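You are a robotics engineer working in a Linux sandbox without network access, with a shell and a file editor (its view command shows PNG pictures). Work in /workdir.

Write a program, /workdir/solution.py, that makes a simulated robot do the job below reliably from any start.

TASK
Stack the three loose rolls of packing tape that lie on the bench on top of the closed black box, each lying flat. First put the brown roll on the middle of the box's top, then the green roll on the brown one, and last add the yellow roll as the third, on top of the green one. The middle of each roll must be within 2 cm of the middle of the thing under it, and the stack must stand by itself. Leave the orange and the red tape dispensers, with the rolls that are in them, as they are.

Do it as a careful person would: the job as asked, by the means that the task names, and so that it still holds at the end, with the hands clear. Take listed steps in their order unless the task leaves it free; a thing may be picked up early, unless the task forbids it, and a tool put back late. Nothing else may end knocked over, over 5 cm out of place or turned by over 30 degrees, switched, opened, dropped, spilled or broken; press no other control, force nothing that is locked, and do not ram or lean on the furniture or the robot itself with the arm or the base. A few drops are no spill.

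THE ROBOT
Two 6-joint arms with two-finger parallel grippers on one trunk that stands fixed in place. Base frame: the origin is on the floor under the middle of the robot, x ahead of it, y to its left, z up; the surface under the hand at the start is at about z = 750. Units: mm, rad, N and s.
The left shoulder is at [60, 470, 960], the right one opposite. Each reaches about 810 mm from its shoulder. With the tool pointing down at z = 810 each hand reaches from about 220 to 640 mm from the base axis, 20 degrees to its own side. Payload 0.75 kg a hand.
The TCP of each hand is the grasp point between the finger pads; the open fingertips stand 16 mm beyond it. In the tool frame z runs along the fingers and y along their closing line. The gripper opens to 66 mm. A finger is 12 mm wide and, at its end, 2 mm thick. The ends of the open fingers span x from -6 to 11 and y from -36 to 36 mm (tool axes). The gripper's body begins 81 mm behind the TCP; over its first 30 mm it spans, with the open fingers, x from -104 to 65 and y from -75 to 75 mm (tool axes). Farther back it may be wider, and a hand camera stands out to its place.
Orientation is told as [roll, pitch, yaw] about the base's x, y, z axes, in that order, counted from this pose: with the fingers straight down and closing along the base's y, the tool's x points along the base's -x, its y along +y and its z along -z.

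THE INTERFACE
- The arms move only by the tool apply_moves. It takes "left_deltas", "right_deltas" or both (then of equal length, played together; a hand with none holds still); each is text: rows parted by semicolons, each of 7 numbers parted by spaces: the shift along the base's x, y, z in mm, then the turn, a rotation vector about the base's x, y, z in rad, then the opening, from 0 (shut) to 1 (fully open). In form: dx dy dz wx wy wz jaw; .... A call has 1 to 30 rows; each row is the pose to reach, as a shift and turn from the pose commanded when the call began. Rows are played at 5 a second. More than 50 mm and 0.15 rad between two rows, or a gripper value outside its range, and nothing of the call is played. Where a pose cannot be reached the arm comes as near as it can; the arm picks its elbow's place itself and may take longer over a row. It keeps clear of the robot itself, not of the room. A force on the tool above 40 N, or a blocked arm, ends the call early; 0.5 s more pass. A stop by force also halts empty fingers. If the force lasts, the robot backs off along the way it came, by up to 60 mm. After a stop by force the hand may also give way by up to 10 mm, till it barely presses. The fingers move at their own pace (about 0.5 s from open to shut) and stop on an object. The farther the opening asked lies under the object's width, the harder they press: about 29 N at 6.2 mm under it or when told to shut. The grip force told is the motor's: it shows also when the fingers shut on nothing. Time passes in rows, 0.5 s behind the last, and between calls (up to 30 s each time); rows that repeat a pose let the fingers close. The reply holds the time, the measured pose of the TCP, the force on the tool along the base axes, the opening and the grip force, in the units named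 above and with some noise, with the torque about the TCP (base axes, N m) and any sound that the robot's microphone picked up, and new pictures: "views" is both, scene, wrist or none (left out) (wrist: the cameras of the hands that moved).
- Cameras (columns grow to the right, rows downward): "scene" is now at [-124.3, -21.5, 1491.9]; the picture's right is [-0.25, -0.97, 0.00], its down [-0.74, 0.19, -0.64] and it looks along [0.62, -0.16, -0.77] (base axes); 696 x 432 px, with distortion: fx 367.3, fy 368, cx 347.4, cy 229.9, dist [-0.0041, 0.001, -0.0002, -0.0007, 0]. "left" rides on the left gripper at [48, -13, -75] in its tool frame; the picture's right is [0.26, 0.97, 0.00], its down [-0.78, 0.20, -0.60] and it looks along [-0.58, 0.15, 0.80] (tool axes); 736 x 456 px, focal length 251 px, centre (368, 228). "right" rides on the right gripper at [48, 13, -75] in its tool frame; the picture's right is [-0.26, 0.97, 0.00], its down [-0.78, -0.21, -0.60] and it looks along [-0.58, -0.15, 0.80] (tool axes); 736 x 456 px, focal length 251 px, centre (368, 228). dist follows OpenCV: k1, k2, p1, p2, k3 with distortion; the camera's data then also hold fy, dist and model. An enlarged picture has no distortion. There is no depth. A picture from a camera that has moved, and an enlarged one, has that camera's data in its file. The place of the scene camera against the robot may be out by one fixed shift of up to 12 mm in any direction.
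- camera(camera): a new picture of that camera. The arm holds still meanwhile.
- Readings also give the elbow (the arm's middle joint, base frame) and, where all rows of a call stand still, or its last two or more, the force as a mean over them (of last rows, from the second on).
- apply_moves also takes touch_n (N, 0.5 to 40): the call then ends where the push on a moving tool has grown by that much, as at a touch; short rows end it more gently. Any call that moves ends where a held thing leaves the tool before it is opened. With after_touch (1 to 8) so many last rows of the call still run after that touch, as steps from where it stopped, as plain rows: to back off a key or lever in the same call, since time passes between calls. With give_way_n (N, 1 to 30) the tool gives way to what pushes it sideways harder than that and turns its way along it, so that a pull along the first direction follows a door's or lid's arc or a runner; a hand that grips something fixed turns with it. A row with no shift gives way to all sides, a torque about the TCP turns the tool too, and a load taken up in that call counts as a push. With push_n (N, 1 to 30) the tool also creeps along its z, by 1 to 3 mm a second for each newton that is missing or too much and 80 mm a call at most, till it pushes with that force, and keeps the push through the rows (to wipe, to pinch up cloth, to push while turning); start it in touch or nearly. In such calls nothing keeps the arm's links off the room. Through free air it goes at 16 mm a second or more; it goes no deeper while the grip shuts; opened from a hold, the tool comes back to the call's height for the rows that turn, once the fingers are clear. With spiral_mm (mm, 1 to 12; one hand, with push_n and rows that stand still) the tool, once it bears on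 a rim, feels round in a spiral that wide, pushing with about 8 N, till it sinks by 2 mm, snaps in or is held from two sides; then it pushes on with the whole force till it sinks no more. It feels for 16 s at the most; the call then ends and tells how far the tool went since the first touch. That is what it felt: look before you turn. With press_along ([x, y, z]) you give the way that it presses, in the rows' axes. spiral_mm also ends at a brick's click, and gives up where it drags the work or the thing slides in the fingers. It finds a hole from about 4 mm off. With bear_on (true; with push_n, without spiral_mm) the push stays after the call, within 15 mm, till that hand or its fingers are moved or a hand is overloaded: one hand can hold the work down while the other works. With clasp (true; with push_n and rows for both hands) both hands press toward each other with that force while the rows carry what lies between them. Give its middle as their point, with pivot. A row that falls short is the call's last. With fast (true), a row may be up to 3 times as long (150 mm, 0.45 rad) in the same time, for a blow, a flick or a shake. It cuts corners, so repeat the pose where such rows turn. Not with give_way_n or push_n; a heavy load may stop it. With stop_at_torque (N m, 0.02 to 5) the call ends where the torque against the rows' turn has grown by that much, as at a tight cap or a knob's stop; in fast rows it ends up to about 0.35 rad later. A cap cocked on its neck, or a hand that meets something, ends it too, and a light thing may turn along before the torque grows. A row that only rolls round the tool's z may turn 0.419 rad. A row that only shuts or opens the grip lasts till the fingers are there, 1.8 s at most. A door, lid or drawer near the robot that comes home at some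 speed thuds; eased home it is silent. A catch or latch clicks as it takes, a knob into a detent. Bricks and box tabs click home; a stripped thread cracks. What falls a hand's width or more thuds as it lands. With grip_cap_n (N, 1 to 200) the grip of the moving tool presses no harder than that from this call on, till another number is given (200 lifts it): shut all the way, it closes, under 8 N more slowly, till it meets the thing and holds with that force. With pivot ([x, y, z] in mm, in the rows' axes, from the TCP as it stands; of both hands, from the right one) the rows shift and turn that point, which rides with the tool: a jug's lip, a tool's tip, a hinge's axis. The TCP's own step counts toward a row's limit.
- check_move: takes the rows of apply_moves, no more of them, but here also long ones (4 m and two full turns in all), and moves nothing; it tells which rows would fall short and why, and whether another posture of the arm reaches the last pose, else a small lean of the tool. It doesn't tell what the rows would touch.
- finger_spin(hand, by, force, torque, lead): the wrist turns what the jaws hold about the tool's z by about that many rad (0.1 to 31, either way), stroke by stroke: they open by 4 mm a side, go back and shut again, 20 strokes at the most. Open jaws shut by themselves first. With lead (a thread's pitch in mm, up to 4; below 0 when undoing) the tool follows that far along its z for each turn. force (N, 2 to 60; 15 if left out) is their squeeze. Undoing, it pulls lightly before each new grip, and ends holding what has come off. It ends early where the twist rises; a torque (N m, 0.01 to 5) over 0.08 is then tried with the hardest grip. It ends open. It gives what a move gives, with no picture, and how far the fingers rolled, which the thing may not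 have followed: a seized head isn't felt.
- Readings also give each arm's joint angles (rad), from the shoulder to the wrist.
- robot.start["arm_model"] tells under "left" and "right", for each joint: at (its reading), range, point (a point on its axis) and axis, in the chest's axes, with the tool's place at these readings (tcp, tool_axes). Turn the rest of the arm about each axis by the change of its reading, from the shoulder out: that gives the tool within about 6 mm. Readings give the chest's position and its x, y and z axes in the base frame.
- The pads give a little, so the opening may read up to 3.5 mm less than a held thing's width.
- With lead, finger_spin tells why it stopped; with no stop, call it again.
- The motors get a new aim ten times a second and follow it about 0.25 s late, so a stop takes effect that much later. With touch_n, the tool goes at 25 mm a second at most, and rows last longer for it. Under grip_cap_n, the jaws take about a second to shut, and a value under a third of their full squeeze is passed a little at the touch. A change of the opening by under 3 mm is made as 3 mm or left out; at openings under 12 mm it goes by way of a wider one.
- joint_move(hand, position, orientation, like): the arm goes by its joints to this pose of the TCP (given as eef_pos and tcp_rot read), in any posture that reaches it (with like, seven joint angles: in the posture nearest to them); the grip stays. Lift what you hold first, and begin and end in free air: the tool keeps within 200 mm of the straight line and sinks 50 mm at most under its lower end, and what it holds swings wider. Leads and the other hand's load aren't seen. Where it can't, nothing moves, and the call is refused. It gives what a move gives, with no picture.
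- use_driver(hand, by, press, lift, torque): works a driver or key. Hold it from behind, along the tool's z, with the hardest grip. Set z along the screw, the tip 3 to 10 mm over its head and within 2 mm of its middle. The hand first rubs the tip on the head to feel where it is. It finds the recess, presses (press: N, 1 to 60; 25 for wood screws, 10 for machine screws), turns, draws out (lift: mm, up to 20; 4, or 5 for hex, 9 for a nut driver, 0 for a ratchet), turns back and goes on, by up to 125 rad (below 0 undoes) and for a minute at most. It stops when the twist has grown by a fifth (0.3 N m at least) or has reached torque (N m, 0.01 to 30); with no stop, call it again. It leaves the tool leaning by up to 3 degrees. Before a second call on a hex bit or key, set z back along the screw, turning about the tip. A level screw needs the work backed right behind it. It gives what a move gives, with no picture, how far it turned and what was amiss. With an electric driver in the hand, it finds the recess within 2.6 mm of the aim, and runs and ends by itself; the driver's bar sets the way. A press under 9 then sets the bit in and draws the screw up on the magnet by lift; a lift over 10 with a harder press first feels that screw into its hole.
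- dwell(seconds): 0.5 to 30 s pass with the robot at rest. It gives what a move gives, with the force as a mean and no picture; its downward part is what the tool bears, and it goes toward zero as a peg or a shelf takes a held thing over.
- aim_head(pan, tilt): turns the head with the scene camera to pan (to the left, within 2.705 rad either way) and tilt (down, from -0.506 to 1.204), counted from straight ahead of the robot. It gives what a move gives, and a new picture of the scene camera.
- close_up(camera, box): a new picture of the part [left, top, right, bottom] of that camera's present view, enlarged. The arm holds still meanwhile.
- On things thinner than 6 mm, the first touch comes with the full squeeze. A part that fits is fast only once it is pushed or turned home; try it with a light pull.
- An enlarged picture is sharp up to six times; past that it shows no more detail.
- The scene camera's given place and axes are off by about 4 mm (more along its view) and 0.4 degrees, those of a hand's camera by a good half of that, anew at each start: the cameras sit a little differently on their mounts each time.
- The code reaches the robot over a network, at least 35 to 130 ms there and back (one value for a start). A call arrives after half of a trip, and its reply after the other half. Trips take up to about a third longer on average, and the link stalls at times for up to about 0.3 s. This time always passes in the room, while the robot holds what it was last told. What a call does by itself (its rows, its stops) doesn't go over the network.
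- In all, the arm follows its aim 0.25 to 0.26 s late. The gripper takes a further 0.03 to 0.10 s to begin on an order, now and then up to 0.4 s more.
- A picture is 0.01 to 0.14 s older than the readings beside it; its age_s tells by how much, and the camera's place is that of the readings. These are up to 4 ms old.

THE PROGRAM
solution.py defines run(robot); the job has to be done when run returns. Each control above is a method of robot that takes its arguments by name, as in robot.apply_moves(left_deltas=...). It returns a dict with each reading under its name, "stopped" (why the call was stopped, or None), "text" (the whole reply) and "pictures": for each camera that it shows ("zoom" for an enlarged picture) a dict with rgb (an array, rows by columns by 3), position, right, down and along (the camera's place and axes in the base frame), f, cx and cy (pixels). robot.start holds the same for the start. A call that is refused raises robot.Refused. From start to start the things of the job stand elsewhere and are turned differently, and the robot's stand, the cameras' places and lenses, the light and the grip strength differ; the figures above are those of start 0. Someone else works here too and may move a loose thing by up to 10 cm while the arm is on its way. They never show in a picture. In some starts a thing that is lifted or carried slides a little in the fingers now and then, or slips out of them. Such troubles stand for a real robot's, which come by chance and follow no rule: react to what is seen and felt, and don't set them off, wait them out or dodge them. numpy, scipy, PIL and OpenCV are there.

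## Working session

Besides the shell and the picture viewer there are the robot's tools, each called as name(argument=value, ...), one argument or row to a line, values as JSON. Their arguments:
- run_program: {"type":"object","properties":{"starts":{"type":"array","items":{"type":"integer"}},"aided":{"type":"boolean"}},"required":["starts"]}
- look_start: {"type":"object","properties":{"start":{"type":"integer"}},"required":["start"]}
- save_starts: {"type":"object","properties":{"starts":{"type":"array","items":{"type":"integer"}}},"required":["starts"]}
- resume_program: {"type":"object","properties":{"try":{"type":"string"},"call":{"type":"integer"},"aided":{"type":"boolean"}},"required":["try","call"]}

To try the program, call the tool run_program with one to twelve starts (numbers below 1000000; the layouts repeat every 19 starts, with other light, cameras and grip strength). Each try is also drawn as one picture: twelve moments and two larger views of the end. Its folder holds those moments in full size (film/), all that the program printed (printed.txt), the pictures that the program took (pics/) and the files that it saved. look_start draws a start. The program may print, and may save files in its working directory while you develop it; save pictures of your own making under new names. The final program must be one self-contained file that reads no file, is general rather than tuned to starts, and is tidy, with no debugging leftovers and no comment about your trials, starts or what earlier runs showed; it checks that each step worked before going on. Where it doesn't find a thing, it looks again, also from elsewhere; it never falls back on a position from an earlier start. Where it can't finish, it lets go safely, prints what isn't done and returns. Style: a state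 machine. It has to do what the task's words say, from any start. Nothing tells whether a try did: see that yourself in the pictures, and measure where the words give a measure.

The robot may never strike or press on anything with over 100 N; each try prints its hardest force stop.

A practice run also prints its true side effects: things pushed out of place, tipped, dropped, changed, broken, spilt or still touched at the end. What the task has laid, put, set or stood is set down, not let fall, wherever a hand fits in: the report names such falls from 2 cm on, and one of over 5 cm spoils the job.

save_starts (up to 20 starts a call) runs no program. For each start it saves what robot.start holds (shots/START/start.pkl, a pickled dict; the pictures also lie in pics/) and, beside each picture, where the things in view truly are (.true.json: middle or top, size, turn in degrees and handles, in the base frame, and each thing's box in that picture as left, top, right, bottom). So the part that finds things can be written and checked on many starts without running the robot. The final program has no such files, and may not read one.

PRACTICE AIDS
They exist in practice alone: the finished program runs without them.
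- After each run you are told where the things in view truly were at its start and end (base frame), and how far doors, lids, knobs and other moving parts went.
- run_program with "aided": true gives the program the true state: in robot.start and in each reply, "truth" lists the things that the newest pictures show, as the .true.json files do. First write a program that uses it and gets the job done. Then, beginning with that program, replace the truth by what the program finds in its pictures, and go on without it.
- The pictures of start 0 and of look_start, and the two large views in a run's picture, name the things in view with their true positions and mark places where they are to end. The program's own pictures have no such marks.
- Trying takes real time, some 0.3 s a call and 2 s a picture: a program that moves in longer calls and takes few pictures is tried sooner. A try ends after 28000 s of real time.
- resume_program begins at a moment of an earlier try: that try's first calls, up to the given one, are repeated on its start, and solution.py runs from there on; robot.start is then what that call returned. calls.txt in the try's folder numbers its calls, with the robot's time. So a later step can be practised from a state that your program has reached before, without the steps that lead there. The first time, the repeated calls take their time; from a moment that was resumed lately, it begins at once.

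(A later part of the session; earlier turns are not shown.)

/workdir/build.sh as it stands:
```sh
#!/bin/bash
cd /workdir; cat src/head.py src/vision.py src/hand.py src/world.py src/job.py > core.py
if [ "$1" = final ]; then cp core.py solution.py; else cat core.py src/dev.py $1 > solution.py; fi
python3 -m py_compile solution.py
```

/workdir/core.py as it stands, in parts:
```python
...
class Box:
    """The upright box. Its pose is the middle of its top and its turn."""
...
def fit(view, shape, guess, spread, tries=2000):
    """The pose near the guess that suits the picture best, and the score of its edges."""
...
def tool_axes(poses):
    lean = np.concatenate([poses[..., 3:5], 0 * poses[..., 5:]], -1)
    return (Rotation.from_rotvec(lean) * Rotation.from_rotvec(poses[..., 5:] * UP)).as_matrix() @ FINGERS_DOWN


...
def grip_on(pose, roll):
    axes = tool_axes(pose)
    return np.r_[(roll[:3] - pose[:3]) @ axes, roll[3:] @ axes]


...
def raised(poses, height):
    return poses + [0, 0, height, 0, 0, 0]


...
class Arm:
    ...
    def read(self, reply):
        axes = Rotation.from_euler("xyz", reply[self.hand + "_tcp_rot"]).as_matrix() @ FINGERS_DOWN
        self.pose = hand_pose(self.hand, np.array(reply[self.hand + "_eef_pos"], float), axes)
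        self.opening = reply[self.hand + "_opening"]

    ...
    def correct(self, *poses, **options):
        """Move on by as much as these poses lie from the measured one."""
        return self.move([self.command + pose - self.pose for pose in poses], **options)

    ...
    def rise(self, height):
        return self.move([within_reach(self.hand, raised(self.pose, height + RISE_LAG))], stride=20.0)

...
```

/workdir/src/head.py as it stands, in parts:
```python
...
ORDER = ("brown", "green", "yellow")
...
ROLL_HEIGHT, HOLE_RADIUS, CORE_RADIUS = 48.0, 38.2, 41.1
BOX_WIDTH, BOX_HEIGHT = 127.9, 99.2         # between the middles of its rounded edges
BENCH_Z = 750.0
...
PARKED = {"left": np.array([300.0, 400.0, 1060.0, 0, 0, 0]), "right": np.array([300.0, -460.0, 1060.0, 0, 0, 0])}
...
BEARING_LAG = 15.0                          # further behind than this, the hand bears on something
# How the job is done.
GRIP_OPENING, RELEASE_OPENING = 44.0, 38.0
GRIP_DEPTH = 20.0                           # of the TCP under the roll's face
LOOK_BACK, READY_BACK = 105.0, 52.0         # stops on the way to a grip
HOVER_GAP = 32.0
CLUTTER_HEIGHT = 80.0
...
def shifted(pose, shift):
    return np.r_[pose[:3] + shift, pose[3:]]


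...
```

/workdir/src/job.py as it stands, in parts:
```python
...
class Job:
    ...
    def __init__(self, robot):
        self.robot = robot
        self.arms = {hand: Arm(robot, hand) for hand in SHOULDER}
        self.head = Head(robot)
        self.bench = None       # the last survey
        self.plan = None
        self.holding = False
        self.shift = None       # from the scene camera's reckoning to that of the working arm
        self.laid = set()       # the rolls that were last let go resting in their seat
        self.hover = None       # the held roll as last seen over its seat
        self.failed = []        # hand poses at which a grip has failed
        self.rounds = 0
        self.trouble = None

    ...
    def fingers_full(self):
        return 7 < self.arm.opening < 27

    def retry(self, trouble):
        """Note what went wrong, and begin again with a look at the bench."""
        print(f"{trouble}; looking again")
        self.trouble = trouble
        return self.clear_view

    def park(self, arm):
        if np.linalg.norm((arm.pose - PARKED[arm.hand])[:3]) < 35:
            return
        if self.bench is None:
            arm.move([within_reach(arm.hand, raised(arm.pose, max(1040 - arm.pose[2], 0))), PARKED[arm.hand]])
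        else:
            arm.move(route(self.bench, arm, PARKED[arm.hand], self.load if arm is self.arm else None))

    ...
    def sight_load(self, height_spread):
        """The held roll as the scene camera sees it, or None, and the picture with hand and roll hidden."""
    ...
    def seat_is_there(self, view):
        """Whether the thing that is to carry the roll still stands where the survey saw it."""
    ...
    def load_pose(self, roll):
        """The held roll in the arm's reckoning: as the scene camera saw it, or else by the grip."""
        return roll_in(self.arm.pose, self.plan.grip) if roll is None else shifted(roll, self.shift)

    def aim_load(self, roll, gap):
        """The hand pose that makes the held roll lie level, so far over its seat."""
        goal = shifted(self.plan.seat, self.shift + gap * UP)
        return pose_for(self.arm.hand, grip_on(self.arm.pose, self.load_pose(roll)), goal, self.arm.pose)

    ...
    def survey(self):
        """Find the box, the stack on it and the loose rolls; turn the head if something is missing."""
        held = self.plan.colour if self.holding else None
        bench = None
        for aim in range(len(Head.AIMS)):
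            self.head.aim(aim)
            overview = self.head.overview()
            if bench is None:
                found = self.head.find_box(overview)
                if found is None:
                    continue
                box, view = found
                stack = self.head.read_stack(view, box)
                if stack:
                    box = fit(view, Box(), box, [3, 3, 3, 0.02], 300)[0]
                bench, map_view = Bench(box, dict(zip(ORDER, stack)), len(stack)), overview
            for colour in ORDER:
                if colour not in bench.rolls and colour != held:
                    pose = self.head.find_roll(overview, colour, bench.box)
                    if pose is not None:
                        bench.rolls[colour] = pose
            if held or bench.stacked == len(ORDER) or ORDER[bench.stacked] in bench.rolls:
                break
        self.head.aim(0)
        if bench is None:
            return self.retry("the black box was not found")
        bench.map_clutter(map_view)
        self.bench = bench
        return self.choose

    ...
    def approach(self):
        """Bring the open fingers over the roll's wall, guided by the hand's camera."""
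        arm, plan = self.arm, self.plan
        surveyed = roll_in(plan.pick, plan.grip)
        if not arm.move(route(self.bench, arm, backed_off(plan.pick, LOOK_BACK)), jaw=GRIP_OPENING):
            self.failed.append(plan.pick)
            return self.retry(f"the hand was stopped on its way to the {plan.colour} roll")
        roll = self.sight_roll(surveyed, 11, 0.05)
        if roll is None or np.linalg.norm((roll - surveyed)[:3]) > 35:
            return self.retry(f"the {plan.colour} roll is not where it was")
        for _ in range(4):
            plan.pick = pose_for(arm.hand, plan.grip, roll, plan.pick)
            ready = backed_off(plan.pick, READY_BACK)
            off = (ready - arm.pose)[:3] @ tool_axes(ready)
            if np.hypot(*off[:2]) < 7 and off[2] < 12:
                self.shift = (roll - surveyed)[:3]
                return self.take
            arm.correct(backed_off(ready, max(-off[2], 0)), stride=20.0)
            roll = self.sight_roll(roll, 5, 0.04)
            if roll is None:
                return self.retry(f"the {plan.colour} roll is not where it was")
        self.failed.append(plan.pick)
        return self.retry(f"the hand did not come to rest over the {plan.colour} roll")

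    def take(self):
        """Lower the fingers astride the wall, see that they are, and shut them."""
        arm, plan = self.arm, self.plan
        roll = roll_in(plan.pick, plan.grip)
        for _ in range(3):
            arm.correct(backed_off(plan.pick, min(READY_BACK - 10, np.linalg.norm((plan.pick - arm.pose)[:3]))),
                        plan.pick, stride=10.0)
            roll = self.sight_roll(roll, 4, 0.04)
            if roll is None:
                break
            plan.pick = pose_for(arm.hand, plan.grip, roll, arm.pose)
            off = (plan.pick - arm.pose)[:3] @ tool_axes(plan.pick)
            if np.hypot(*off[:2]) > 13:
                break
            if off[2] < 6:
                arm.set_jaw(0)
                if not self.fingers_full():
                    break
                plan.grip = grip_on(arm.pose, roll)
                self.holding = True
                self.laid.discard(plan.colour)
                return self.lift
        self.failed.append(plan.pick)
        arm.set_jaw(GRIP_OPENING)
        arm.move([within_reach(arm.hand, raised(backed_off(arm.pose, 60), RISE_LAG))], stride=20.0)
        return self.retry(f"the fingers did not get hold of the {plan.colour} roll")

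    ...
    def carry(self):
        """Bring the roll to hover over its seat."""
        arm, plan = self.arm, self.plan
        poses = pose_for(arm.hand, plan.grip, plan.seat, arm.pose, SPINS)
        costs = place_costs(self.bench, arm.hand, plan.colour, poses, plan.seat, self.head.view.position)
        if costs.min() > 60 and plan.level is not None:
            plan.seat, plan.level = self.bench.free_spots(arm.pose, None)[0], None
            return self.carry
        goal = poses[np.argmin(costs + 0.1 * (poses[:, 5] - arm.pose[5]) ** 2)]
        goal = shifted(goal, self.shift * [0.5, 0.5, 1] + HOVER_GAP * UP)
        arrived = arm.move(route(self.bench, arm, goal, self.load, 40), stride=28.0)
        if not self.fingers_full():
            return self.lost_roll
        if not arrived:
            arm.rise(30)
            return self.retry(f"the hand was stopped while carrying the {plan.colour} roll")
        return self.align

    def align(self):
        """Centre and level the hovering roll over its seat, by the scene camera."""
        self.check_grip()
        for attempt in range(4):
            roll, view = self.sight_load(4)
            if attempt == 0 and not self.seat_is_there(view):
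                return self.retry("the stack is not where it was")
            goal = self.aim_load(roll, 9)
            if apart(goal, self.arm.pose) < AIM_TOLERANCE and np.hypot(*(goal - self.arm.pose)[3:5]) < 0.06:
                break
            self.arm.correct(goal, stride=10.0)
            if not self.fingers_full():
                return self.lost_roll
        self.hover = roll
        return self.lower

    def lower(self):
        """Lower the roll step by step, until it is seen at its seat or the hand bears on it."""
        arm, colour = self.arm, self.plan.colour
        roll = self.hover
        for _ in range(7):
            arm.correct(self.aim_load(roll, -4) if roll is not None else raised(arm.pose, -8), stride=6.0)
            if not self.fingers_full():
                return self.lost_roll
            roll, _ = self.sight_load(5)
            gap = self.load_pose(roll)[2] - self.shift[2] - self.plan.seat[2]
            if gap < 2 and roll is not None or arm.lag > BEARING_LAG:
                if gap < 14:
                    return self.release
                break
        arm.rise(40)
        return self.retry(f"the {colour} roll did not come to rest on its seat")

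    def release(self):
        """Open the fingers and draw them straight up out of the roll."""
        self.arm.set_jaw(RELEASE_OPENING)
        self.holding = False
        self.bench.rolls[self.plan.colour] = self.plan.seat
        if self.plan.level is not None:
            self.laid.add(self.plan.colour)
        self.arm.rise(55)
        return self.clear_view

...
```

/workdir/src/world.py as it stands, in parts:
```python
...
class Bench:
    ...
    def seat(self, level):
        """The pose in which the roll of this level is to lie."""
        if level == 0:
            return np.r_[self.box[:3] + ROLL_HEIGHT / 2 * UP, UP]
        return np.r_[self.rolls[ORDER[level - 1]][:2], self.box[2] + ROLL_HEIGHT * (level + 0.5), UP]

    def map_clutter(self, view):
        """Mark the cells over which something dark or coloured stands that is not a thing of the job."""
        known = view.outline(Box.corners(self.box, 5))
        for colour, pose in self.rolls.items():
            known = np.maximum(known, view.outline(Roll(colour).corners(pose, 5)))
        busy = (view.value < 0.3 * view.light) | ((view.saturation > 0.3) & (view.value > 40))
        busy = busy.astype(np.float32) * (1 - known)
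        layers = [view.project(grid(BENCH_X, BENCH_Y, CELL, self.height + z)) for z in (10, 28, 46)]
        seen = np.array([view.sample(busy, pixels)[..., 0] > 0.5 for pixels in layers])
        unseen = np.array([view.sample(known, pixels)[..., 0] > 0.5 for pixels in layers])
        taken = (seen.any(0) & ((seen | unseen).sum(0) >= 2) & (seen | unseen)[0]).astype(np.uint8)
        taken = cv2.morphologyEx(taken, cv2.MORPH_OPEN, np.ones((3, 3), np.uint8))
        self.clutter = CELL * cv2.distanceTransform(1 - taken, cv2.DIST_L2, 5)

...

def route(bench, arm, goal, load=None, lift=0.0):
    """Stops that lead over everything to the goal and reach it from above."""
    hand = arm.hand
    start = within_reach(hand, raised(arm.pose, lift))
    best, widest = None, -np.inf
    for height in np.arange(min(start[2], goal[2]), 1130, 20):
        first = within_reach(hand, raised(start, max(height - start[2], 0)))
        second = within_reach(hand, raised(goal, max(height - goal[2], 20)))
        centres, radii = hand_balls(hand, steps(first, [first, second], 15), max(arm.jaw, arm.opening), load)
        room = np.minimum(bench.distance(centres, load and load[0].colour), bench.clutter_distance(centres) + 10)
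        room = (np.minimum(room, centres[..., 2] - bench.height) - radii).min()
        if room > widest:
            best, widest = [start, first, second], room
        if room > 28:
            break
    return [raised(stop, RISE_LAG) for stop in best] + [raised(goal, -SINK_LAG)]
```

View /workdir/pics/a.png

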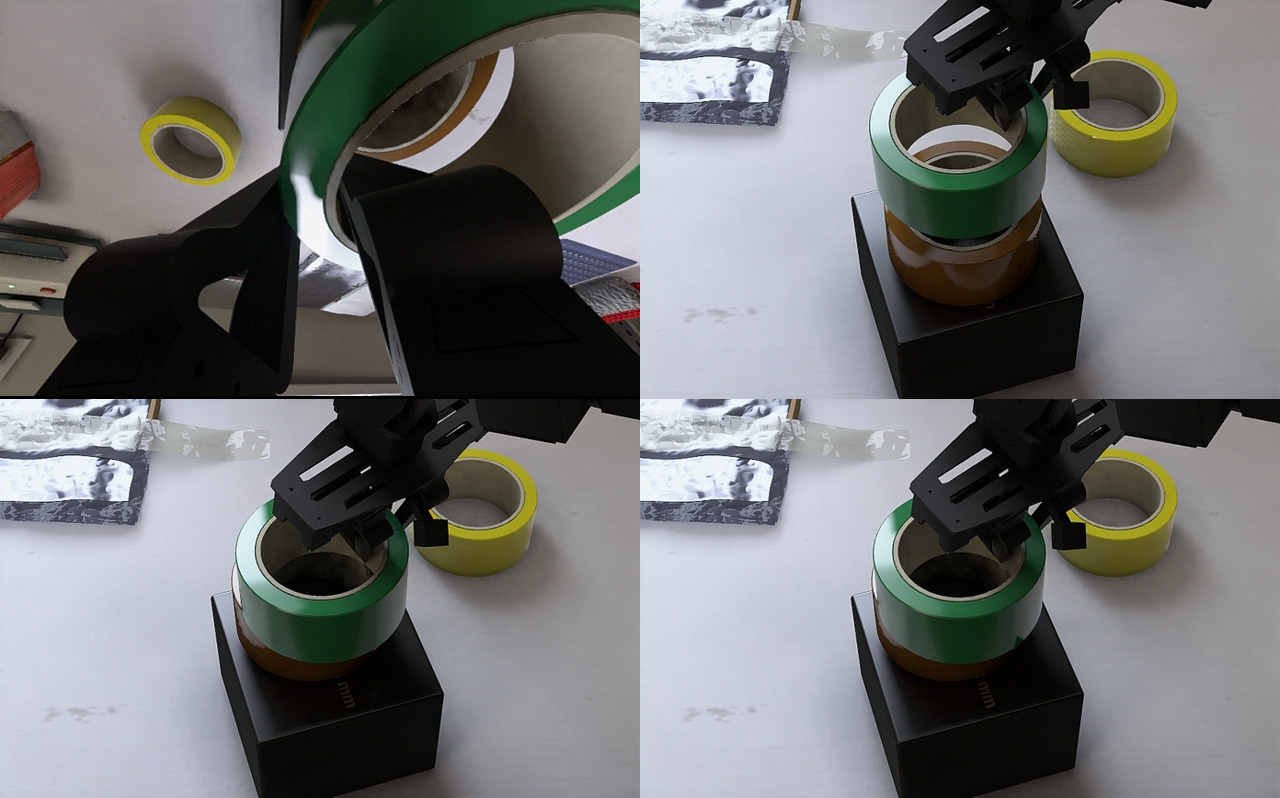

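```bash
cd /workdir && cat > moved.py <<'E'
import sys,re,numpy as np
np.set_printoptions(suppress=True,precision=0,linewidth=200)
for d in sys.argv[1:]:
    st='';P={};G=[];g=None
    for l in open(d+'/notes.txt'):
        if l and l[0]!=' ': st=l.split()[0]
        m=re.search(r'see (\w+)(\*?) (\w+) \[(.*?)\] \[(.*?)\] d(\d+) s([\d.]+) (.*)',l)
        if not m or 'LOW' in m[8] or 'NOT' in m[8]: continue
        p=np.array(m[4].split(),float)
        if m[3]=='scn' and st=='SURVEY' and (p[2]<800 or m[1]=='black'): P.setdefault(m[1],[]).append(p)
        if m[3]=='cam' and st in('LIFT','ALIGN'): G.append(int(m[6]))
    print(d[5:],*[f"{k}{v[0][:2]}±{np.abs(np.array(v)-v[0]).max():.0f}" for k,v in P.items()],'grip shifts',G)
E
python3 moved.py runs/006_* runs/007_*; ls runs/007_start42; cat runs/007_start42/printed.txt | head; head -5 runs/007_start42/calls.txt | cut -c1-200
```

```text
006_start2 black[313.  -9.]±4 brown[330. 197.]±0 green[ 322. -171.]±0 yellow[ 521. -141.]±1 grip shifts [8, 2, 3, 2, 6, 0]
006_start3 black[370. -70.]±4 brown[398. 135.]±0 green[ 391. -234.]±0 yellow[ 592. -202.]±1 grip shifts [3, 6, 4, 1, 5, 1]
006_start4 black[348. -21.]±2 brown[337. 186.]±0 green[ 331. -183.]±1 yellow[ 530. -151.]±2 grip shifts [11, 4, 3, 1, 3, 0]
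006_start5 black[294. -74.]±3 brown[338. 141.]±0 green[ 327. -227.]±0 yellow[ 526. -198.]±1 grip shifts [9, 1, 2, 1, 3, 0]
006_start6 black[332. -11.]±3 brown[353. 197.]±0 green[ 343. -172.]±0 yellow[ 543. -142.]±0 grip shifts [8, 4, 7, 1, 3, 1]
006_start7 black[325. -24.]±2 brown[344. 190.]±0 green[ 333. -179.]±1 yellow[ 533. -149.]±0 grip shifts [4, 1, 6, 1, 6, 0]
007_start40 black[315.  -4.]±2 brown[335. 202.]±0 green[ 327. -167.]±0 yellow[ 526. -136.]±0 grip shifts [14, 1, 4, 0, 1, 5]
007_start41 black[356. -70.]±1 brown[387. 135.]±0 green[ 380. -235.]±0 yellow[ 580. -204.]±0 grip shifts [13, 2, 3, 1, 4, 1]
007_start42 black[340. -14.]±2 brown[334. 193.]±0 green[ 324. -176.]±215 yellow[ 523. -146.]±2 grip shifts [5, 1, 5, 1, 3, 1, 7, 0, 3, 0, 1, 0]
007_start43 black[303. -73.]±10 brown[342. 144.]±0 green[ 335. -224.]±0 yellow[ 535. -193.]±2 grip shifts [6, 1, 2, 0, 3, 0]
007_start44 black[324. -24.]±3 brown[348. 185.]±0 green[ 338. -184.]±0 yellow[ 537. -154.]±0 grip shifts [6, 1, 3, 3, 7]
007_start45 black[316. -19.]±2 brown[336. 194.]±0 green[ 326. -175.]±0 yellow[ 525. -144.]±0 grip shifts [6, 0, 3, 0, 3, 0]
007_start46 black[ 346. -133.]±3 brown[338.  77.]±0 green[ 328. -292.]±0 yellow[ 527. -263.]±1 grip shifts [3, 1, 4, 0, 3, 0]
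007_start47 black[ 341. -128.]±0 brown[338.  80.]±0 green[ 327. -288.]±0 yellow[ 526. -259.]±1 grip shifts [5, 0, 9, 0, 6, 1]
007_start48 black[369. -76.]±4 brown[389. 143.]±0 green[ 381. -227.]±0 yellow[ 583. -197.]±1 grip shifts [4, 0, 5, 1, 3, 1]
007_start49 black[331.  40.]±4 brown[337. 251.]±0 green[ 327. -118.]±0 yellow[525. -88.]±0 grip shifts [1, 0, 7, 0, 5, 2]
calls.txt
film
film.png
log.pkl
notes.txt
pics
printed.txt
solution.py
taking the brown roll with the left hand
taking the green roll with the right hand
taking the green roll with the left hand
taking the brown roll with the left hand
taking the green roll with the left hand
taking the yellow roll with the right hand
done; off the middle by brown 1 mm, green 2 mm, yellow 1 mm
1 2.8 s apply_moves
2 5.8 s apply_moves
3 7.0 s aim_head
4 7.1 s close_up
5 7.5 s close_up
```

```bash
cd /workdir && grep -h "see black" runs/007_start43/notes.txt | cut -c1-100; echo; grep -h "LOW \|NOTRIGHT" runs/007_*/notes.txt | grep -v "yellow scn.* 9[67]" | cut -c1-110 | head -20; echo; for d in runs/007_*; do sed -n '/^LOWER/,/^RELEASE/p' $d/notes.txt | grep "lag" | tr -s ' \n' ' ' | sed 's/lag//g'; echo; done; grep -A8 "^LIFT" runs/007_start44/notes.txt | cut -c1-120 | tail -22
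```

```text
   5 see black scn [303.3 -72.6 843.5] [1.25] d1 s0.65   
   24 see black scn [303.1 -72.5 843.6] [1.25] d0 s0.57   
   37 see black scn [299.2 -71.1 850.8] [1.25] d7 s0.57   
   58 see black scn [298.3 -71.  853. ] [1.26] d5 s0.54   
   80 see black scn [299.2 -71.1 851. ] [1.25] d7 s0.57   

   27 see yellow scn [347.  -95.9 982.2] [ 0.01 -0.01] d4 s0.19  LOW 
   38 see green cam [ 319.4 -164.   807. ] [-0.06 -0.01] d2 s0.32  LOW 
   48 see yellow scn [344.8 -95.5 981. ] [ 0.05 -0.  ] d2 s0.18  LOW 
   29 see yellow scn [ 375.4 -124.9  985.8] [ 0.07 -0.02] d4 s0.18  LOW 
   50 see yellow scn [ 381.9 -126.7  980.9] [ 0.09 -0.06] d3 s0.27  LOW 

  6  6  -12 
  10  18  12  18  -5  2  9  14  21 
  3  0  3  -4  0  -2  -0  2  -8 
  7  13  20  5  -1 
  7  4  -16 
  7  4  -12 
  8  16  2  7  1  7  11 
  9  15  20  2  -11  -5  2  9 
  8  2  -8 
  3  3  -16 
ALIGN
   19 see brown cam [318.7 -22.9 905.6] [0.01 0.01] d1 s0.62   
--
LIFT
 37 move r t50.8 [ 316. -210.  813.] F [  6.   6. -12.] o 16.6 
      lag -6
   38 see green cam [ 319.4 -164.   807. ] [-0.06 -0.01] d2 s0.32  LOW 
CARRY
 39 move r t55.1 [346. -49. 967.] F [2. 3. 6.] o 16.2 
      lag 3
ALIGN
   40 see green cam [319.3 -10.9 959.1] [-0.09 -0.04] d3 s0.59   
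--
LIFT
 57 move r t79.2 [ 537. -186.  790.] F [ 13.   9. -10.] o 12.0 
      lag -23
   58 see yellow cam [ 518.3 -146.8  788.8] [-0.01  0.01] d3 s0.58   
CARRY
 59 move r t84.3 [341. -58. 984.] F [12. 20.  2.] o 12.0 
      lag -15
ALIGN
   60 see yellow cam [322.9 -18.2 974.8] [-0.02  0.05] d7 s0.59   
```

```bash
cd /workdir && python3 - <<'E'
p='src/job.py'; s=open(p).read()
a=s.index("    def lower(self):"); b=s.index("    def release(self):")
s=s[:a]+'''    def lower(self):
        """Ease the roll down, until it is seen in its seat or the hand bears on it."""
        arm, colour = self.arm, self.plan.colour
        roll = self.hover
        for _ in range(8):
            goal = self.aim_load(roll, -3)
            if self.gap(roll) > 14:
                arm.correct(raised(goal, 10), stride=6.0)
            else:
                arm.correct(goal if roll is not None else raised(arm.pose, -8), stride=2.0)
            if not self.fingers_full():
                return self.lost_roll
            roll, view = self.sight_load(5)
            if (roll is not None and self.gap(roll) < 2) or (arm.lag > BEARING_LAG and self.gap(roll) < 14):
                if self.seat_is_there(view):
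                    return self.release
                break
            if arm.lag > BEARING_LAG + 5:
                break
        arm.rise(40)
        return self.retry(f"the {colour} roll did not come to rest on its seat")

'''+s[b:]
s=s.replace('''    def aim_load(self, roll, gap):''','''    def gap(self, roll):
        """How high the held roll is over its seat."""
        return (self.load_pose(roll)[:3] - self.shift - self.plan.seat[:3])[2]

    def aim_load(self, roll, gap):''')
s=s.replace("goal = self.aim_load(roll, 9)","goal = self.aim_load(roll, 18)")
s=s.replace("self.shift = None       #","self.shift = np.zeros(3)    #")
s=s.replace("route(self.bench, arm, PARKED[arm.hand], self.load if arm is self.arm else None)","route(self.bench, self.shift, arm, PARKED[arm.hand], self.load if self.holding and arm is self.arm else None)")
s=s.replace("route(self.bench, arm, backed_off","route(self.bench, self.shift, arm, backed_off")
s=s.replace("route(self.bench, arm, goal,","route(self.bench, self.shift, arm, goal,")
s=s.replace('''                if stack:
                    box = fit(view, Box(), box, [3, 3, 3, 0.02], 300)[0]
''','')
s=s.replace('''        bench.map_clutter(map_view)
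''','''        bench.level_box(map_view.position)
        bench.map_clutter(map_view)
''')
s=s.replace('''                plan.grip = grip_on(arm.pose, roll)
''','''                plan.grip = grip_on(shifted(arm.pose, off[1] * tool_axes(arm.pose)[:, 1]), roll)
''')
open(p,'w').write(s)
p='src/world.py'; s=open(p).read()
s=s.replace("def route(bench, arm, goal,","def route(bench, shift, arm, goal,")
s=s.replace("max(arm.jaw, arm.opening), load)\n","max(arm.jaw, arm.opening), load)\n        centres = centres - shift\n")
s=s.replace("if room > 28:","if room > 34:")
s=s.replace('''    def map_clutter(self, view):''','''    def level_box(self, eye):
        """Set the box's distance from the camera by the flat rolls, whose edges tell it better."""
        tops = [pose[2] - ROLL_HEIGHT * (ORDER.index(colour) + 0.5) if colour in ORDER[:self.stacked]
                else pose[2] - ROLL_HEIGHT / 2 + BOX_HEIGHT for colour, pose in self.rolls.items() if pose[5] > 0.998]
        tops = [top for top in tops if abs(top - self.box[2]) < 14]
        if tops:
            self.box[:3] = eye + (self.box[:3] - eye) * (np.median(tops) - eye[2]) / (self.box[2] - eye[2])

    def map_clutter(self, view):''')
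open(p,'w').write(s)
p='src/head.py'; s=open(p).read()
s=s.replace("HOVER_GAP = 32.0","HOVER_GAP = 38.0").replace("44.0, 38.0","44.0, 50.0")
s=s.replace("BOX_WIDTH, BOX_HEIGHT = 127.9, 99.2         # between the middles of its rounded edges","BOX_WIDTH, BOX_HEIGHT = 128.2, 100.0")
open(p,'w').write(s)
E
grep -n BOX_WIDTH, src/head.py; ./build.sh
```

```text
21:BOX_WIDTH, BOX_HEIGHT = 128.2, 100.0
```

run_program(
  starts=[1012,20013,300014,4015,55016,676017,7018,888019,90020,123456],
)

```text
start 1012: the program ran to its end; ended at 99 s after 74 calls; force stops 0; side effects: none; picture: runs/008_start1012/film.png
truly, at the start (base frame, mm): tape roll middle [340.0, 140.0, 774.0], turned -90.0 degrees; tape box middle [297.0, -76.0, 800.0], turned 161.0 degrees; tape roll middle [330.0, -230.0, 774.0], turned -90.0 degrees; tape roll middle [530.0, -200.0, 774.0], turned -90.0 degrees; tape dispenser middle [382.0, -415.0, 783.0], turned -96.0 degrees; tape dispenser middle [699.0, -453.0, 783.0], turned -16.0 degrees; green tape roll middle [351.0, -388.0, 784.0], turned to -0.0 degrees (shut 0.0, open 360.0); used tape strip middle [643.0, 96.0, 768.0], its own corners [[663.0, -29.0, 750.0], [658.0, 222.0, 791.0], [620.0, 221.0, 777.0], [625.0, -30.0, 750.0]], 100% lying open; anti-slip strip pack middle [242.0, -415.0, 757.0], turned -89.0 degrees
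truly, at the end (base frame, mm): tape roll middle [298.0, -77.0, 874.0], turned -59.0 degrees; tape box middle [297.0, -76.0, 800.0], turned 161.0 degrees; tape roll middle [299.0, -77.0, 922.0], turned -63.0 degrees; tape roll middle [299.0, -77.0, 970.0], turned -43.0 degrees; tape dispenser middle [382.0, -415.0, 783.0], turned -96.0 degrees; tape dispenser middle [699.0, -453.0, 783.0], turned -16.0 degrees; green tape roll middle [351.0, -388.0, 784.0], turned to -0.0 degrees (shut 0.0, open 360.0); anti-slip strip pack middle [242.0, -415.0, 757.0], turned -89.0 degrees; shoe box middle [412.0, -607.0, 790.0], turned -90.0 degrees; stretch film roll middle [475.0, -619.0, 776.0], turned -120.0 degrees
truly, parts that move: green tape roll turns from 0 (shut) to 360 (open) degrees: -0 at the start, -0 to -0 on the way, -0 at the end; yellow tape roll turns from 0 (shut) to 360 (open) degrees: -0 at the start, -0 to -0 on the way, -0 at the end; tare key slides from 0 (shut) to 3 (open) mm: -0 at the start, -0 to -0 on the way, -0 at the end; scale power key slides from 0 (shut) to 3 (open) mm: -0 at the start, -0 to -0 on the way, -0 at the end; printer power key slides from 0 (shut) to 3 (open) mm: -0 at the start, -0 to -0 on the way, -0 at the end
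taking the brown roll with the left hand
taking the green roll with the right hand
taking the yellow roll with the right hand
done; off the middle by brown 1 mm, green 2 mm, yellow 1 mm

start 20013: the program ran to its end; ended at 103 s after 78 calls; force stops 0; side effects: none; picture: runs/008_start20013/film.png
truly, at the start (base frame, mm): tape roll middle [340.0, 190.0, 774.0], turned -90.0 degrees; tape box middle [318.0, -19.0, 800.0], turned -93.0 degrees; tape roll middle [330.0, -180.0, 774.0], turned -90.0 degrees; tape roll middle [530.0, -150.0, 774.0], turned -90.0 degrees; tape dispenser middle [368.0, -339.0, 783.0], turned 4.0 degrees; tape dispenser middle [671.0, -430.0, 783.0], turned -69.0 degrees; green tape roll middle [347.0, -375.0, 784.0], turned to -0.0 degrees (shut 0.0, open 360.0); anti-slip strip pack middle [242.0, -365.0, 757.0], turned -89.0 degrees; used tape strip middle [643.0, 146.0, 768.0], its own corners [[663.0, 21.0, 750.0], [658.0, 272.0, 791.0], [620.0, 271.0, 777.0], [625.0, 20.0, 750.0]], 100% lying open
truly, at the end (base frame, mm): tape roll middle [318.0, -19.0, 874.0], turned -84.0 degrees; tape box middle [318.0, -19.0, 800.0], turned -93.0 degrees; tape roll middle [320.0, -18.0, 922.0], turned -80.0 degrees; tape roll middle [321.0, -18.0, 970.0], turned -75.0 degrees; tape dispenser middle [368.0, -339.0, 783.0], turned 4.0 degrees; tape dispenser middle [671.0, -430.0, 783.0], turned -69.0 degrees; green tape roll middle [347.0, -375.0, 784.0], turned to -0.0 degrees (shut 0.0, open 360.0); shoe box middle [412.0, -557.0, 790.0], turned -90.0 degrees; anti-slip strip pack middle [242.0, -365.0, 757.0], turned -89.0 degrees; stretch film roll middle [475.0, -569.0, 776.0], turned -120.0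 degrees; yellow tape roll middle [632.0, -420.0, 784.0], turned to -0.0 degrees (shut 0.0, open 360.0)
truly, parts that move: green tape roll turns from 0 (shut) to 360 (open) degrees: -0 at the start, -0 to -0 on the way, -0 at the end; yellow tape roll turns from 0 (shut) to 360 (open) degrees: -0 at the start, -0 to -0 on the way, -0 at the end; tare key slides from 0 (shut) to 3 (open) mm: -0 at the start, -0 to -0 on the way, -0 at the end; scale power key slides from 0 (shut) to 3 (open) mm: -0 at the start, -0 to -0 on the way, -0 at the end; printer power key slides from 0 (shut) to 3 (open) mm: -0 at the start, -0 to -0 on the way, -0 at the end
taking the brown roll with the left hand
taking the green roll with the right hand
taking the yellow roll with the right hand
done; off the middle by brown 2 mm, green 1 mm, yellow 1 mm

start 300014: the program ran to its end; ended at 100 s after 76 calls; force stops 0; side effects: none; picture: runs/008_start300014/film.png
truly, at the start (base frame, mm): tape roll middle [340.0, 190.0, 774.0], turned -90.0 degrees; tape box middle [346.0, -18.0, 800.0], turned -165.0 degrees; tape roll middle [330.0, -180.0, 774.0], turned -90.0 degrees; tape roll middle [530.0, -150.0, 774.0], turned -90.0 degrees; tape dispenser middle [365.0, -369.0, 783.0], turned -90.0 degrees; tape dispenser middle [678.0, -418.0, 783.0], turned 92.0 degrees; green tape roll middle [330.0, -346.0, 784.0], turned to -0.0 degrees (shut 0.0, open 360.0); anti-slip strip pack middle [242.0, -365.0, 757.0], turned -89.0 degrees; used tape strip middle [643.0, 146.0, 768.0], its own corners [[663.0, 21.0, 750.0], [658.0, 272.0, 791.0], [620.0, 271.0, 777.0], [625.0, 20.0, 750.0]], 100% lying open
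truly, at the end (base frame, mm): tape roll middle [345.0, -21.0, 874.0], turned -71.0 degrees; tape box middle [346.0, -18.0, 800.0], turned -165.0 degrees; tape roll middle [346.0, -21.0, 922.0], turned -91.0 degrees; tape roll middle [348.0, -21.0, 970.0], turned -95.0 degrees; tape dispenser middle [365.0, -369.0, 783.0], turned -90.0 degrees; tape dispenser middle [678.0, -418.0, 783.0], turned 92.0 degrees; green tape roll middle [330.0, -346.0, 784.0], turned to -0.0 degrees (shut 0.0, open 360.0); shoe box middle [412.0, -557.0, 790.0], turned -90.0 degrees; anti-slip strip pack middle [242.0, -365.0, 757.0], turned -89.0 degrees; stretch film roll middle [475.0, -569.0, 776.0], turned -120.0 degrees
truly, parts that move: green tape roll turns from 0 (shut) to 360 (open) degrees: -0 at the start, -0 to -0 on the way, -0 at the end; yellow tape roll turns from 0 (shut) to 360 (open) degrees: -0 at the start, -0 to -0 on the way, -0 at the end; tare key slides from 0 (shut) to 3 (open) mm: -0 at the start, -0 to -0 on the way, -0 at the end; scale power key slides from 0 (shut) to 3 (open) mm: -0 at the start, -0 to -0 on the way, -0 at the end; printer power key slides from 0 (shut) to 3 (open) mm: -0 at the start, -0 to -0 on the way, -0 at the end
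taking the brown roll with the left hand
taking the green roll with the right hand
taking the yellow roll with the right hand
done; off the middle by brown 4 mm, green 1 mm, yellow 2 mm

start 4015: the program ran to its end; ended at 110 s after 82 calls; force stops 0; side effects: none; picture: runs/008_start4015/film.png
truly, at the start (base frame, mm): tape roll middle [340.0, 190.0, 774.0], turned -90.0 degrees; tape box middle [318.0, -19.0, 800.0], turned -93.0 degrees; tape roll middle [330.0, -180.0, 774.0], turned -90.0 degrees; tape roll middle [530.0, -150.0, 774.0], turned -90.0 degrees; tape dispenser middle [368.0, -339.0, 783.0], turned 4.0 degrees; tape dispenser middle [671.0, -430.0, 783.0], turned -69.0 degrees; green tape roll middle [347.0, -375.0, 784.0], turned to -0.0 degrees (shut 0.0, open 360.0); anti-slip strip pack middle [242.0, -365.0, 757.0], turned -89.0 degrees
truly, at the end (base frame, mm): tape roll middle [319.0, -19.0, 874.0], turned -89.0 degrees; tape box middle [318.0, -19.0, 800.0], turned -93.0 degrees; tape roll middle [322.0, -18.0, 922.0], turned -79.0 degrees; tape roll middle [321.0, -18.0, 970.0], turned -87.0 degrees; tape dispenser middle [368.0, -339.0, 783.0], turned 4.0 degrees; tape dispenser middle [671.0, -430.0, 783.0], turned -69.0 degrees; green tape roll middle [347.0, -375.0, 784.0], turned to -0.0 degrees (shut 0.0, open 360.0); shoe box middle [412.0, -557.0, 790.0], turned -90.0 degrees; anti-slip strip pack middle [242.0, -365.0, 757.0], turned -89.0 degrees; stretch film roll middle [475.0, -569.0, 776.0], turned -120.0 degrees; yellow tape roll middle [632.0, -420.0, 784.0], turned to -0.0 degrees (shut 0.0, open 360.0)
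truly, parts that move: green tape roll turns from 0 (shut) to 360 (open) degrees: -0 at the start, -0 to -0 on the way, -0 at the end; yellow tape roll turns from 0 (shut) to 360 (open) degrees: -0 at the start, -0 to -0 on the way, -0 at the end; scale power key slides from 0 (shut) to 3 (open) mm: -0 at the start, -0 to -0 on the way, -0 at the end; tare key slides from 0 (shut) to 3 (open) mm: -0 at the start, -0 to -0 on the way, -0 at the end
taking the brown roll with the left hand
taking the green roll with the right hand
taking the yellow roll with the right hand
done; off the middle by brown 0 mm, green 3 mm, yellow 1 mm

start 55016: the program ran to its end; ended at 112 s after 82 calls; force stops 0; side effects: none; picture: runs/008_start55016/film.png
truly, at the start (base frame, mm): tape roll middle [340.0, 240.0, 774.0], turned -90.0 degrees; tape box middle [334.0, 28.0, 800.0], turned -70.0 degrees; tape roll middle [330.0, -130.0, 774.0], turned -90.0 degrees; tape roll middle [530.0, -100.0, 774.0], turned -90.0 degrees; tape dispenser middle [383.0, -303.0, 783.0], turned 2.0 degrees; tape dispenser middle [643.0, -295.0, 783.0], turned 35.0 degrees; anti-slip strip pack middle [242.0, -315.0, 757.0], turned -88.0 degrees; green tape roll middle [361.0, -338.0, 784.0], turned to -0.0 degrees (shut 0.0, open 360.0); used tape strip middle [642.0, 196.0, 768.0], its own corners [[663.0, 71.0, 750.0], [658.0, 322.0, 791.0], [620.0, 321.0, 777.0], [625.0, 70.0, 750.0]], 100% lying open
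truly, at the end (base frame, mm): tape roll middle [336.0, 25.0, 874.0], turned -98.0 degrees; tape box middle [334.0, 28.0, 800.0], turned -70.0 degrees; tape roll middle [337.0, 27.0, 922.0], turned -127.0 degrees; tape roll middle [338.0, 26.0, 970.0], turned -88.0 degrees; tape dispenser middle [383.0, -303.0, 783.0], turned 2.0 degrees; tape dispenser middle [643.0, -295.0, 783.0], turned 35.0 degrees; shoe box middle [412.0, -507.0, 790.0], turned -90.0 degrees; green tape roll middle [361.0, -338.0, 784.0], turned to -0.0 degrees (shut 0.0, open 360.0); stretch film roll middle [475.0, -519.0, 776.0], turned -120.0 degrees; anti-slip strip pack middle [242.0, -315.0, 757.0], turned -88.0 degrees; left long flap of the shipping carton middle [500.0, -833.0, 910.0], turned to 104.0 degrees (shut 0.0, open 170.0)
truly, parts that move: green tape roll turns from 0 (shut) to 360 (open) degrees: -0 at the start, -0 to -0 on the way, -0 at the end; left long flap of the shipping carton turns from 0 (shut) to 170 (open) degrees: 104 at the start, 104 to 104 on the way, 104 at the end; yellow tape roll turns from 0 (shut) to 360 (open) degrees: -0 at the start, -0 to -0 on the way, -0 at the end; tare key slides from 0 (shut) to 3 (open) mm: -0 at the start, -0 to -0 on the way, -0 at the end; printer power key slides from 0 (shut) to 3 (open) mm: -0 at the start, -0 to -0 on the way, -0 at the end; scale power key slides from 0 (shut) to 3 (open) mm: -0 at the start, -0 to -0 on the way, -0 at the end
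taking the brown roll with the left hand
taking the green roll with the right hand
taking the yellow roll with the right hand
done; off the middle by brown 3 mm, green 3 mm, yellow 1 mm

start 676017: the program ran to its end; ended at 105 s after 76 calls; force stops 0; side effects: none; picture: runs/008_start676017/film.png
truly, at the start (base frame, mm): tape roll middle [340.0, 140.0, 774.0], turned -90.0 degrees; tape box middle [291.0, -67.0, 800.0], turned 97.0 degrees; tape roll middle [330.0, -230.0, 774.0], turned -90.0 degrees; tape roll middle [530.0, -200.0, 774.0], turned -90.0 degrees; tape dispenser middle [402.0, -373.0, 783.0], turned -81.0 degrees; tape dispenser middle [679.0, -444.0, 783.0], turned -142.0 degrees; green tape roll middle [364.0, -355.0, 784.0], turned to -0.0 degrees (shut 0.0, open 360.0); used tape strip middle [643.0, 96.0, 768.0], its own corners [[663.0, -29.0, 750.0], [658.0, 222.0, 791.0], [620.0, 221.0, 777.0], [625.0, -30.0, 750.0]], 100% lying open; anti-slip strip pack middle [242.0, -415.0, 757.0], turned -89.0 degrees; yellow tape roll middle [678.0, -404.0, 784.0], turned to -0.0 degrees (shut 0.0, open 360.0)
truly, at the end (base frame, mm): tape roll middle [292.0, -68.0, 874.0], turned -71.0 degrees; tape box middle [291.0, -67.0, 800.0], turned 97.0 degrees; tape roll middle [293.0, -69.0, 922.0], turned -80.0 degrees; tape roll middle [294.0, -69.0, 970.0], turned -46.0 degrees; tape dispenser middle [402.0, -373.0, 783.0], turned -81.0 degrees; tape dispenser middle [679.0, -444.0, 783.0], turned -142.0 degrees; green tape roll middle [364.0, -355.0, 784.0], turned to -0.0 degrees (shut 0.0, open 360.0); anti-slip strip pack middle [242.0, -415.0, 757.0], turned -89.0 degrees; shoe box middle [412.0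, -607.0, 790.0], turned -90.0 degrees; stretch film roll middle [475.0, -619.0, 776.0], turned -120.0 degrees
truly, parts that move: green tape roll turns from 0 (shut) to 360 (open) degrees: -0 at the start, -0 to -0 on the way, -0 at the end; yellow tape roll turns from 0 (shut) to 360 (open) degrees: -0 at the start, -0 to -0 on the way, -0 at the end; tare key slides from 0 (shut) to 3 (open) mm: -0 at the start, -0 to -0 on the way, -0 at the end; scale power key slides from 0 (shut) to 3 (open) mm: -0 at the start, -0 to -0 on the way, -0 at the end; printer power key slides from 0 (shut) to 3 (open) mm: -0 at the start, -0 to -0 on the way, -0 at the end
taking the brown roll with the left hand
taking the green roll with the right hand
taking the yellow roll with the right hand
done; off the middle by brown 1 mm, green 1 mm, yellow 1 mm

start 7018: the program ran to its end; ended at 104 s after 78 calls; force stops 0; side effects: none; picture: runs/008_start7018/film.png
truly, at the start (base frame, mm): tape roll middle [340.0, 190.0, 774.0], turned -90.0 degrees; tape box middle [320.0, -24.0, 800.0], turned -19.0 degrees; tape roll middle [330.0, -180.0, 774.0], turned -90.0 degrees; tape roll middle [530.0, -150.0, 774.0], turned -90.0 degrees; tape dispenser middle [365.0, -369.0, 783.0], turned -90.0 degrees; tape dispenser middle [703.0, -424.0, 783.0], turned -171.0 degrees; green tape roll middle [330.0, -346.0, 784.0], turned to -0.0 degrees (shut 0.0, open 360.0); anti-slip strip pack middle [242.0, -365.0, 757.0], turned -88.0 degrees; used tape strip middle [642.0, 146.0, 768.0], its own corners [[663.0, 21.0, 750.0], [658.0, 272.0, 791.0], [620.0, 271.0, 777.0], [625.0, 20.0, 750.0]], 100% lying open
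truly, at the end (base frame, mm): tape roll middle [319.0, -25.0, 874.0], turned -74.0 degrees; tape box middle [320.0, -24.0, 800.0], turned -19.0 degrees; tape roll middle [320.0, -23.0, 922.0], turned -131.0 degrees; tape roll middle [322.0, -24.0, 970.0], turned -87.0 degrees; tape dispenser middle [365.0, -369.0, 783.0], turned -90.0 degrees; tape dispenser middle [703.0, -424.0, 783.0], turned -171.0 degrees; green tape roll middle [330.0, -346.0, 784.0], turned to -0.0 degrees (shut 0.0, open 360.0); shoe box middle [412.0, -557.0, 790.0], turned -90.0 degrees; anti-slip strip pack middle [242.0, -365.0, 757.0], turned -88.0 degrees; stretch film roll middle [475.0, -569.0, 776.0], turned -120.0 degrees
truly, parts that move: green tape roll turns from 0 (shut) to 360 (open) degrees: -0 at the start, -0 to -0 on the way, -0 at the end; yellow tape roll turns from 0 (shut) to 360 (open) degrees: -0 at the start, -0 to -0 on the way, -0 at the end; tare key slides from 0 (shut) to 3 (open) mm: -0 at the start, -0 to -0 on the way, -0 at the end; scale power key slides from 0 (shut) to 3 (open) mm: -0 at the start, -0 to -0 on the way, -0 at the end; printer power key slides from 0 (shut) to 3 (open) mm: -0 at the start, -0 to -0 on the way, -0 at the end
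taking the brown roll with the left hand
taking the green roll with the right hand
taking the yellow roll with the right hand
done; off the middle by brown 1 mm, green 2 mm, yellow 2 mm

start 888019: the program ran to its end; ended at 99 s after 78 calls; force stops 0; side effects: none; picture: runs/008_start888019/film.png
truly, at the start (base frame, mm): tape roll middle [340.0, 140.0, 774.0], turned -90.0 degrees; tape box middle [291.0, -67.0, 800.0], turned 97.0 degrees; tape roll middle [330.0, -230.0, 774.0], turned -90.0 degrees; tape roll middle [530.0, -200.0, 774.0], turned -90.0 degrees; tape dispenser middle [402.0, -373.0, 783.0], turned -81.0 degrees; tape dispenser middle [679.0, -444.0, 783.0], turned -142.0 degrees; green tape roll middle [364.0, -355.0, 784.0], turned to -0.0 degrees (shut 0.0, open 360.0); yellow tape roll middle [678.0, -404.0, 784.0], turned to -0.0 degrees (shut 0.0, open 360.0); shoe box middle [412.0, -607.0, 790.0], turned -90.0 degrees; anti-slip strip pack middle [242.0, -415.0, 757.0], turned -89.0 degrees; stretch film roll middle [475.0, -619.0, 776.0], turned -120.0 degrees; used tape strip middle [643.0, 96.0, 768.0], its own corners [[663.0, -29.0, 750.0], [658.0, 222.0, 791.0], [620.0, 221.0, 777.0], [625.0, -30.0, 750.0]], 100% lying open
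truly, at the end (base frame, mm): tape roll middle [291.0, -68.0, 874.0], turned -82.0 degrees; tape box middle [291.0, -67.0, 800.0], turned 97.0 degrees; tape roll middle [293.0, -68.0, 922.0], turned -92.0 degrees; tape roll middle [293.0, -68.0, 970.0], turned -64.0 degrees; tape dispenser middle [402.0, -373.0, 783.0], turned -81.0 degrees; tape dispenser middle [679.0, -444.0, 783.0], turned -142.0 degrees; green tape roll middle [364.0, -355.0, 784.0], turned to -0.0 degrees (shut 0.0, open 360.0); anti-slip strip pack middle [242.0, -415.0, 757.0], turned -89.0 degrees; shoe box middle [412.0, -607.0, 790.0], turned -90.0 degrees; stretch film roll middle [475.0, -619.0, 776.0], turned -120.0 degrees
truly, parts that move: green tape roll turns from 0 (shut) to 360 (open) degrees: -0 at the start, -0 to -0 on the way, -0 at the end; yellow tape roll turns from 0 (shut) to 360 (open) degrees: -0 at the start, -0 to -0 on the way, -0 at the end; tare key slides from 0 (shut) to 3 (open) mm: -0 at the start, -0 to -0 on the way, -0 at the end; scale power key slides from 0 (shut) to 3 (open) mm: -0 at the start, -0 to -0 on the way, -0 at the end; printer power key slides from 0 (shut) to 3 (open) mm: -0 at the start, -0 to -0 on the way, -0 at the end
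taking the brown roll with the left hand
taking the green roll with the right hand
taking the yellow roll with the right hand
done; off the middle by brown 1 mm, green 2 mm, yellow 1 mm

start 90020: the program ran to its end; ended at 107 s after 80 calls; force stops 0; side effects: none; picture: runs/008_start90020/film.png
truly, at the start (base frame, mm): tape roll middle [340.0, 190.0, 774.0], turned -90.0 degrees; tape box middle [345.0, -16.0, 800.0], turned -42.0 degrees; tape roll middle [330.0, -180.0, 774.0], turned -90.0 degrees; tape roll middle [530.0, -150.0, 774.0], turned -90.0 degrees; tape dispenser middle [374.0, -354.0, 783.0], turned -169.0 degrees; tape dispenser middle [613.0, -303.0, 783.0], turned 71.0 degrees; green tape roll middle [391.0, -316.0, 784.0], turned to -0.0 degrees (shut 0.0, open 360.0); anti-slip strip pack middle [242.0, -365.0, 757.0], turned -89.0 degrees
truly, at the end (base frame, mm): tape roll middle [345.0, -18.0, 874.0], turned -65.0 degrees; tape box middle [345.0, -16.0, 800.0], turned -42.0 degrees; tape roll middle [347.0, -17.0, 922.0], turned -145.0 degrees; tape roll middle [347.0, -18.0, 970.0], turned -49.0 degrees; tape dispenser middle [374.0, -354.0, 783.0], turned -169.0 degrees; tape dispenser middle [613.0, -303.0, 783.0], turned 71.0 degrees; shoe box middle [412.0, -557.0, 790.0], turned -90.0 degrees; anti-slip strip pack middle [242.0, -365.0, 757.0], turned -89.0 degrees; green tape roll middle [391.0, -316.0, 784.0], turned to -0.0 degrees (shut 0.0, open 360.0); stretch film roll middle [475.0, -569.0, 776.0], turned -120.0 degrees; yellow tape roll middle [636.0, -336.0, 784.0], turned to -0.0 degrees (shut 0.0, open 360.0)
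truly, parts that move: green tape roll turns from 0 (shut) to 360 (open) degrees: -0 at the start, -0 to -0 on the way, -0 at the end; yellow tape roll turns from 0 (shut) to 360 (open) degrees: -0 at the start, -0 to -0 on the way, -0 at the end; tare key slides from 0 (shut) to 3 (open) mm: -0 at the start, -0 to -0 on the way, -0 at the end; scale power key slides from 0 (shut) to 3 (open) mm: -0 at the start, -0 to -0 on the way, -0 at the end; printer power key slides from 0 (shut) to 3 (open) mm: -0 at the start, -0 to -0 on the way, -0 at the end
taking the brown roll with the left hand
taking the green roll with the right hand
taking the yellow roll with the right hand
done; off the middle by brown 1 mm, green 2 mm, yellow 1 mm

start 123456: the program ran to its end; ended at 102 s after 74 calls; force stops 0; side effects: none; picture: runs/008_start123456/film.png
truly, at the start (base frame, mm): tape roll middle [340.0, 140.0, 774.0], turned -90.0 degrees; tape box middle [338.0, -56.0, 800.0], turned -110.0 degrees; tape roll middle [330.0, -230.0, 774.0], turned -90.0 degrees; tape roll middle [530.0, -200.0, 774.0], turned -90.0 degrees; tape dispenser middle [365.0, -419.0, 783.0], turned -90.0 degrees; tape dispenser middle [674.0, -590.0, 783.0], turned -75.0 degrees; green tape roll middle [330.0, -396.0, 784.0], turned to -0.0 degrees (shut 0.0, open 360.0); anti-slip strip pack middle [242.0, -415.0, 757.0], turned -89.0 degrees; used tape strip middle [643.0, 96.0, 768.0], its own corners [[663.0, -29.0, 750.0], [658.0, 222.0, 791.0], [620.0, 221.0, 777.0], [625.0, -30.0, 750.0]], 100% lying open
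truly, at the end (base frame, mm): tape roll middle [339.0, -56.0, 874.0], turned -62.0 degrees; tape box middle [338.0, -56.0, 800.0], turned -110.0 degrees; tape roll middle [340.0, -56.0, 922.0], turned -97.0 degrees; tape roll middle [340.0, -55.0, 970.0], turned -75.0 degrees; tape dispenser middle [365.0, -419.0, 783.0], turned -90.0 degrees; tape dispenser middle [674.0, -590.0, 783.0], turned -75.0 degrees; green tape roll middle [330.0, -396.0, 784.0], turned to -0.0 degrees (shut 0.0, open 360.0); anti-slip strip pack middle [242.0, -415.0, 757.0], turned -89.0 degrees; shoe box middle [412.0, -607.0, 790.0], turned -90.0 degrees; stretch film roll middle [475.0, -619.0, 776.0], turned -120.0 degrees; yellow tape roll middle [637.0, -576.0, 784.0], turned to -0.0 degrees (shut 0.0, open 360.0)
truly, parts that move: green tape roll turns from 0 (shut) to 360 (open) degrees: -0 at the start, -0 to -0 on the way, -0 at the end; yellow tape roll turns from 0 (shut) to 360 (open) degrees: -0 at the start, -0 to -0 on the way, -0 at the end; tare key slides from 0 (shut) to 3 (open) mm: -0 at the start, -0 to -0 on the way, -0 at the end; scale power key slides from 0 (shut) to 3 (open) mm: -0 at the start, -0 to -0 on the way, -0 at the end; printer power key slides from 0 (shut) to 3 (open) mm: -0 at the start, -0 to -0 on the way, -0 at the end
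taking the brown roll with the left hand
taking the green roll with the right hand
taking the yellow roll with the right hand
done; off the middle by brown 1 mm, green 2 mm, yellow 1 mm
```

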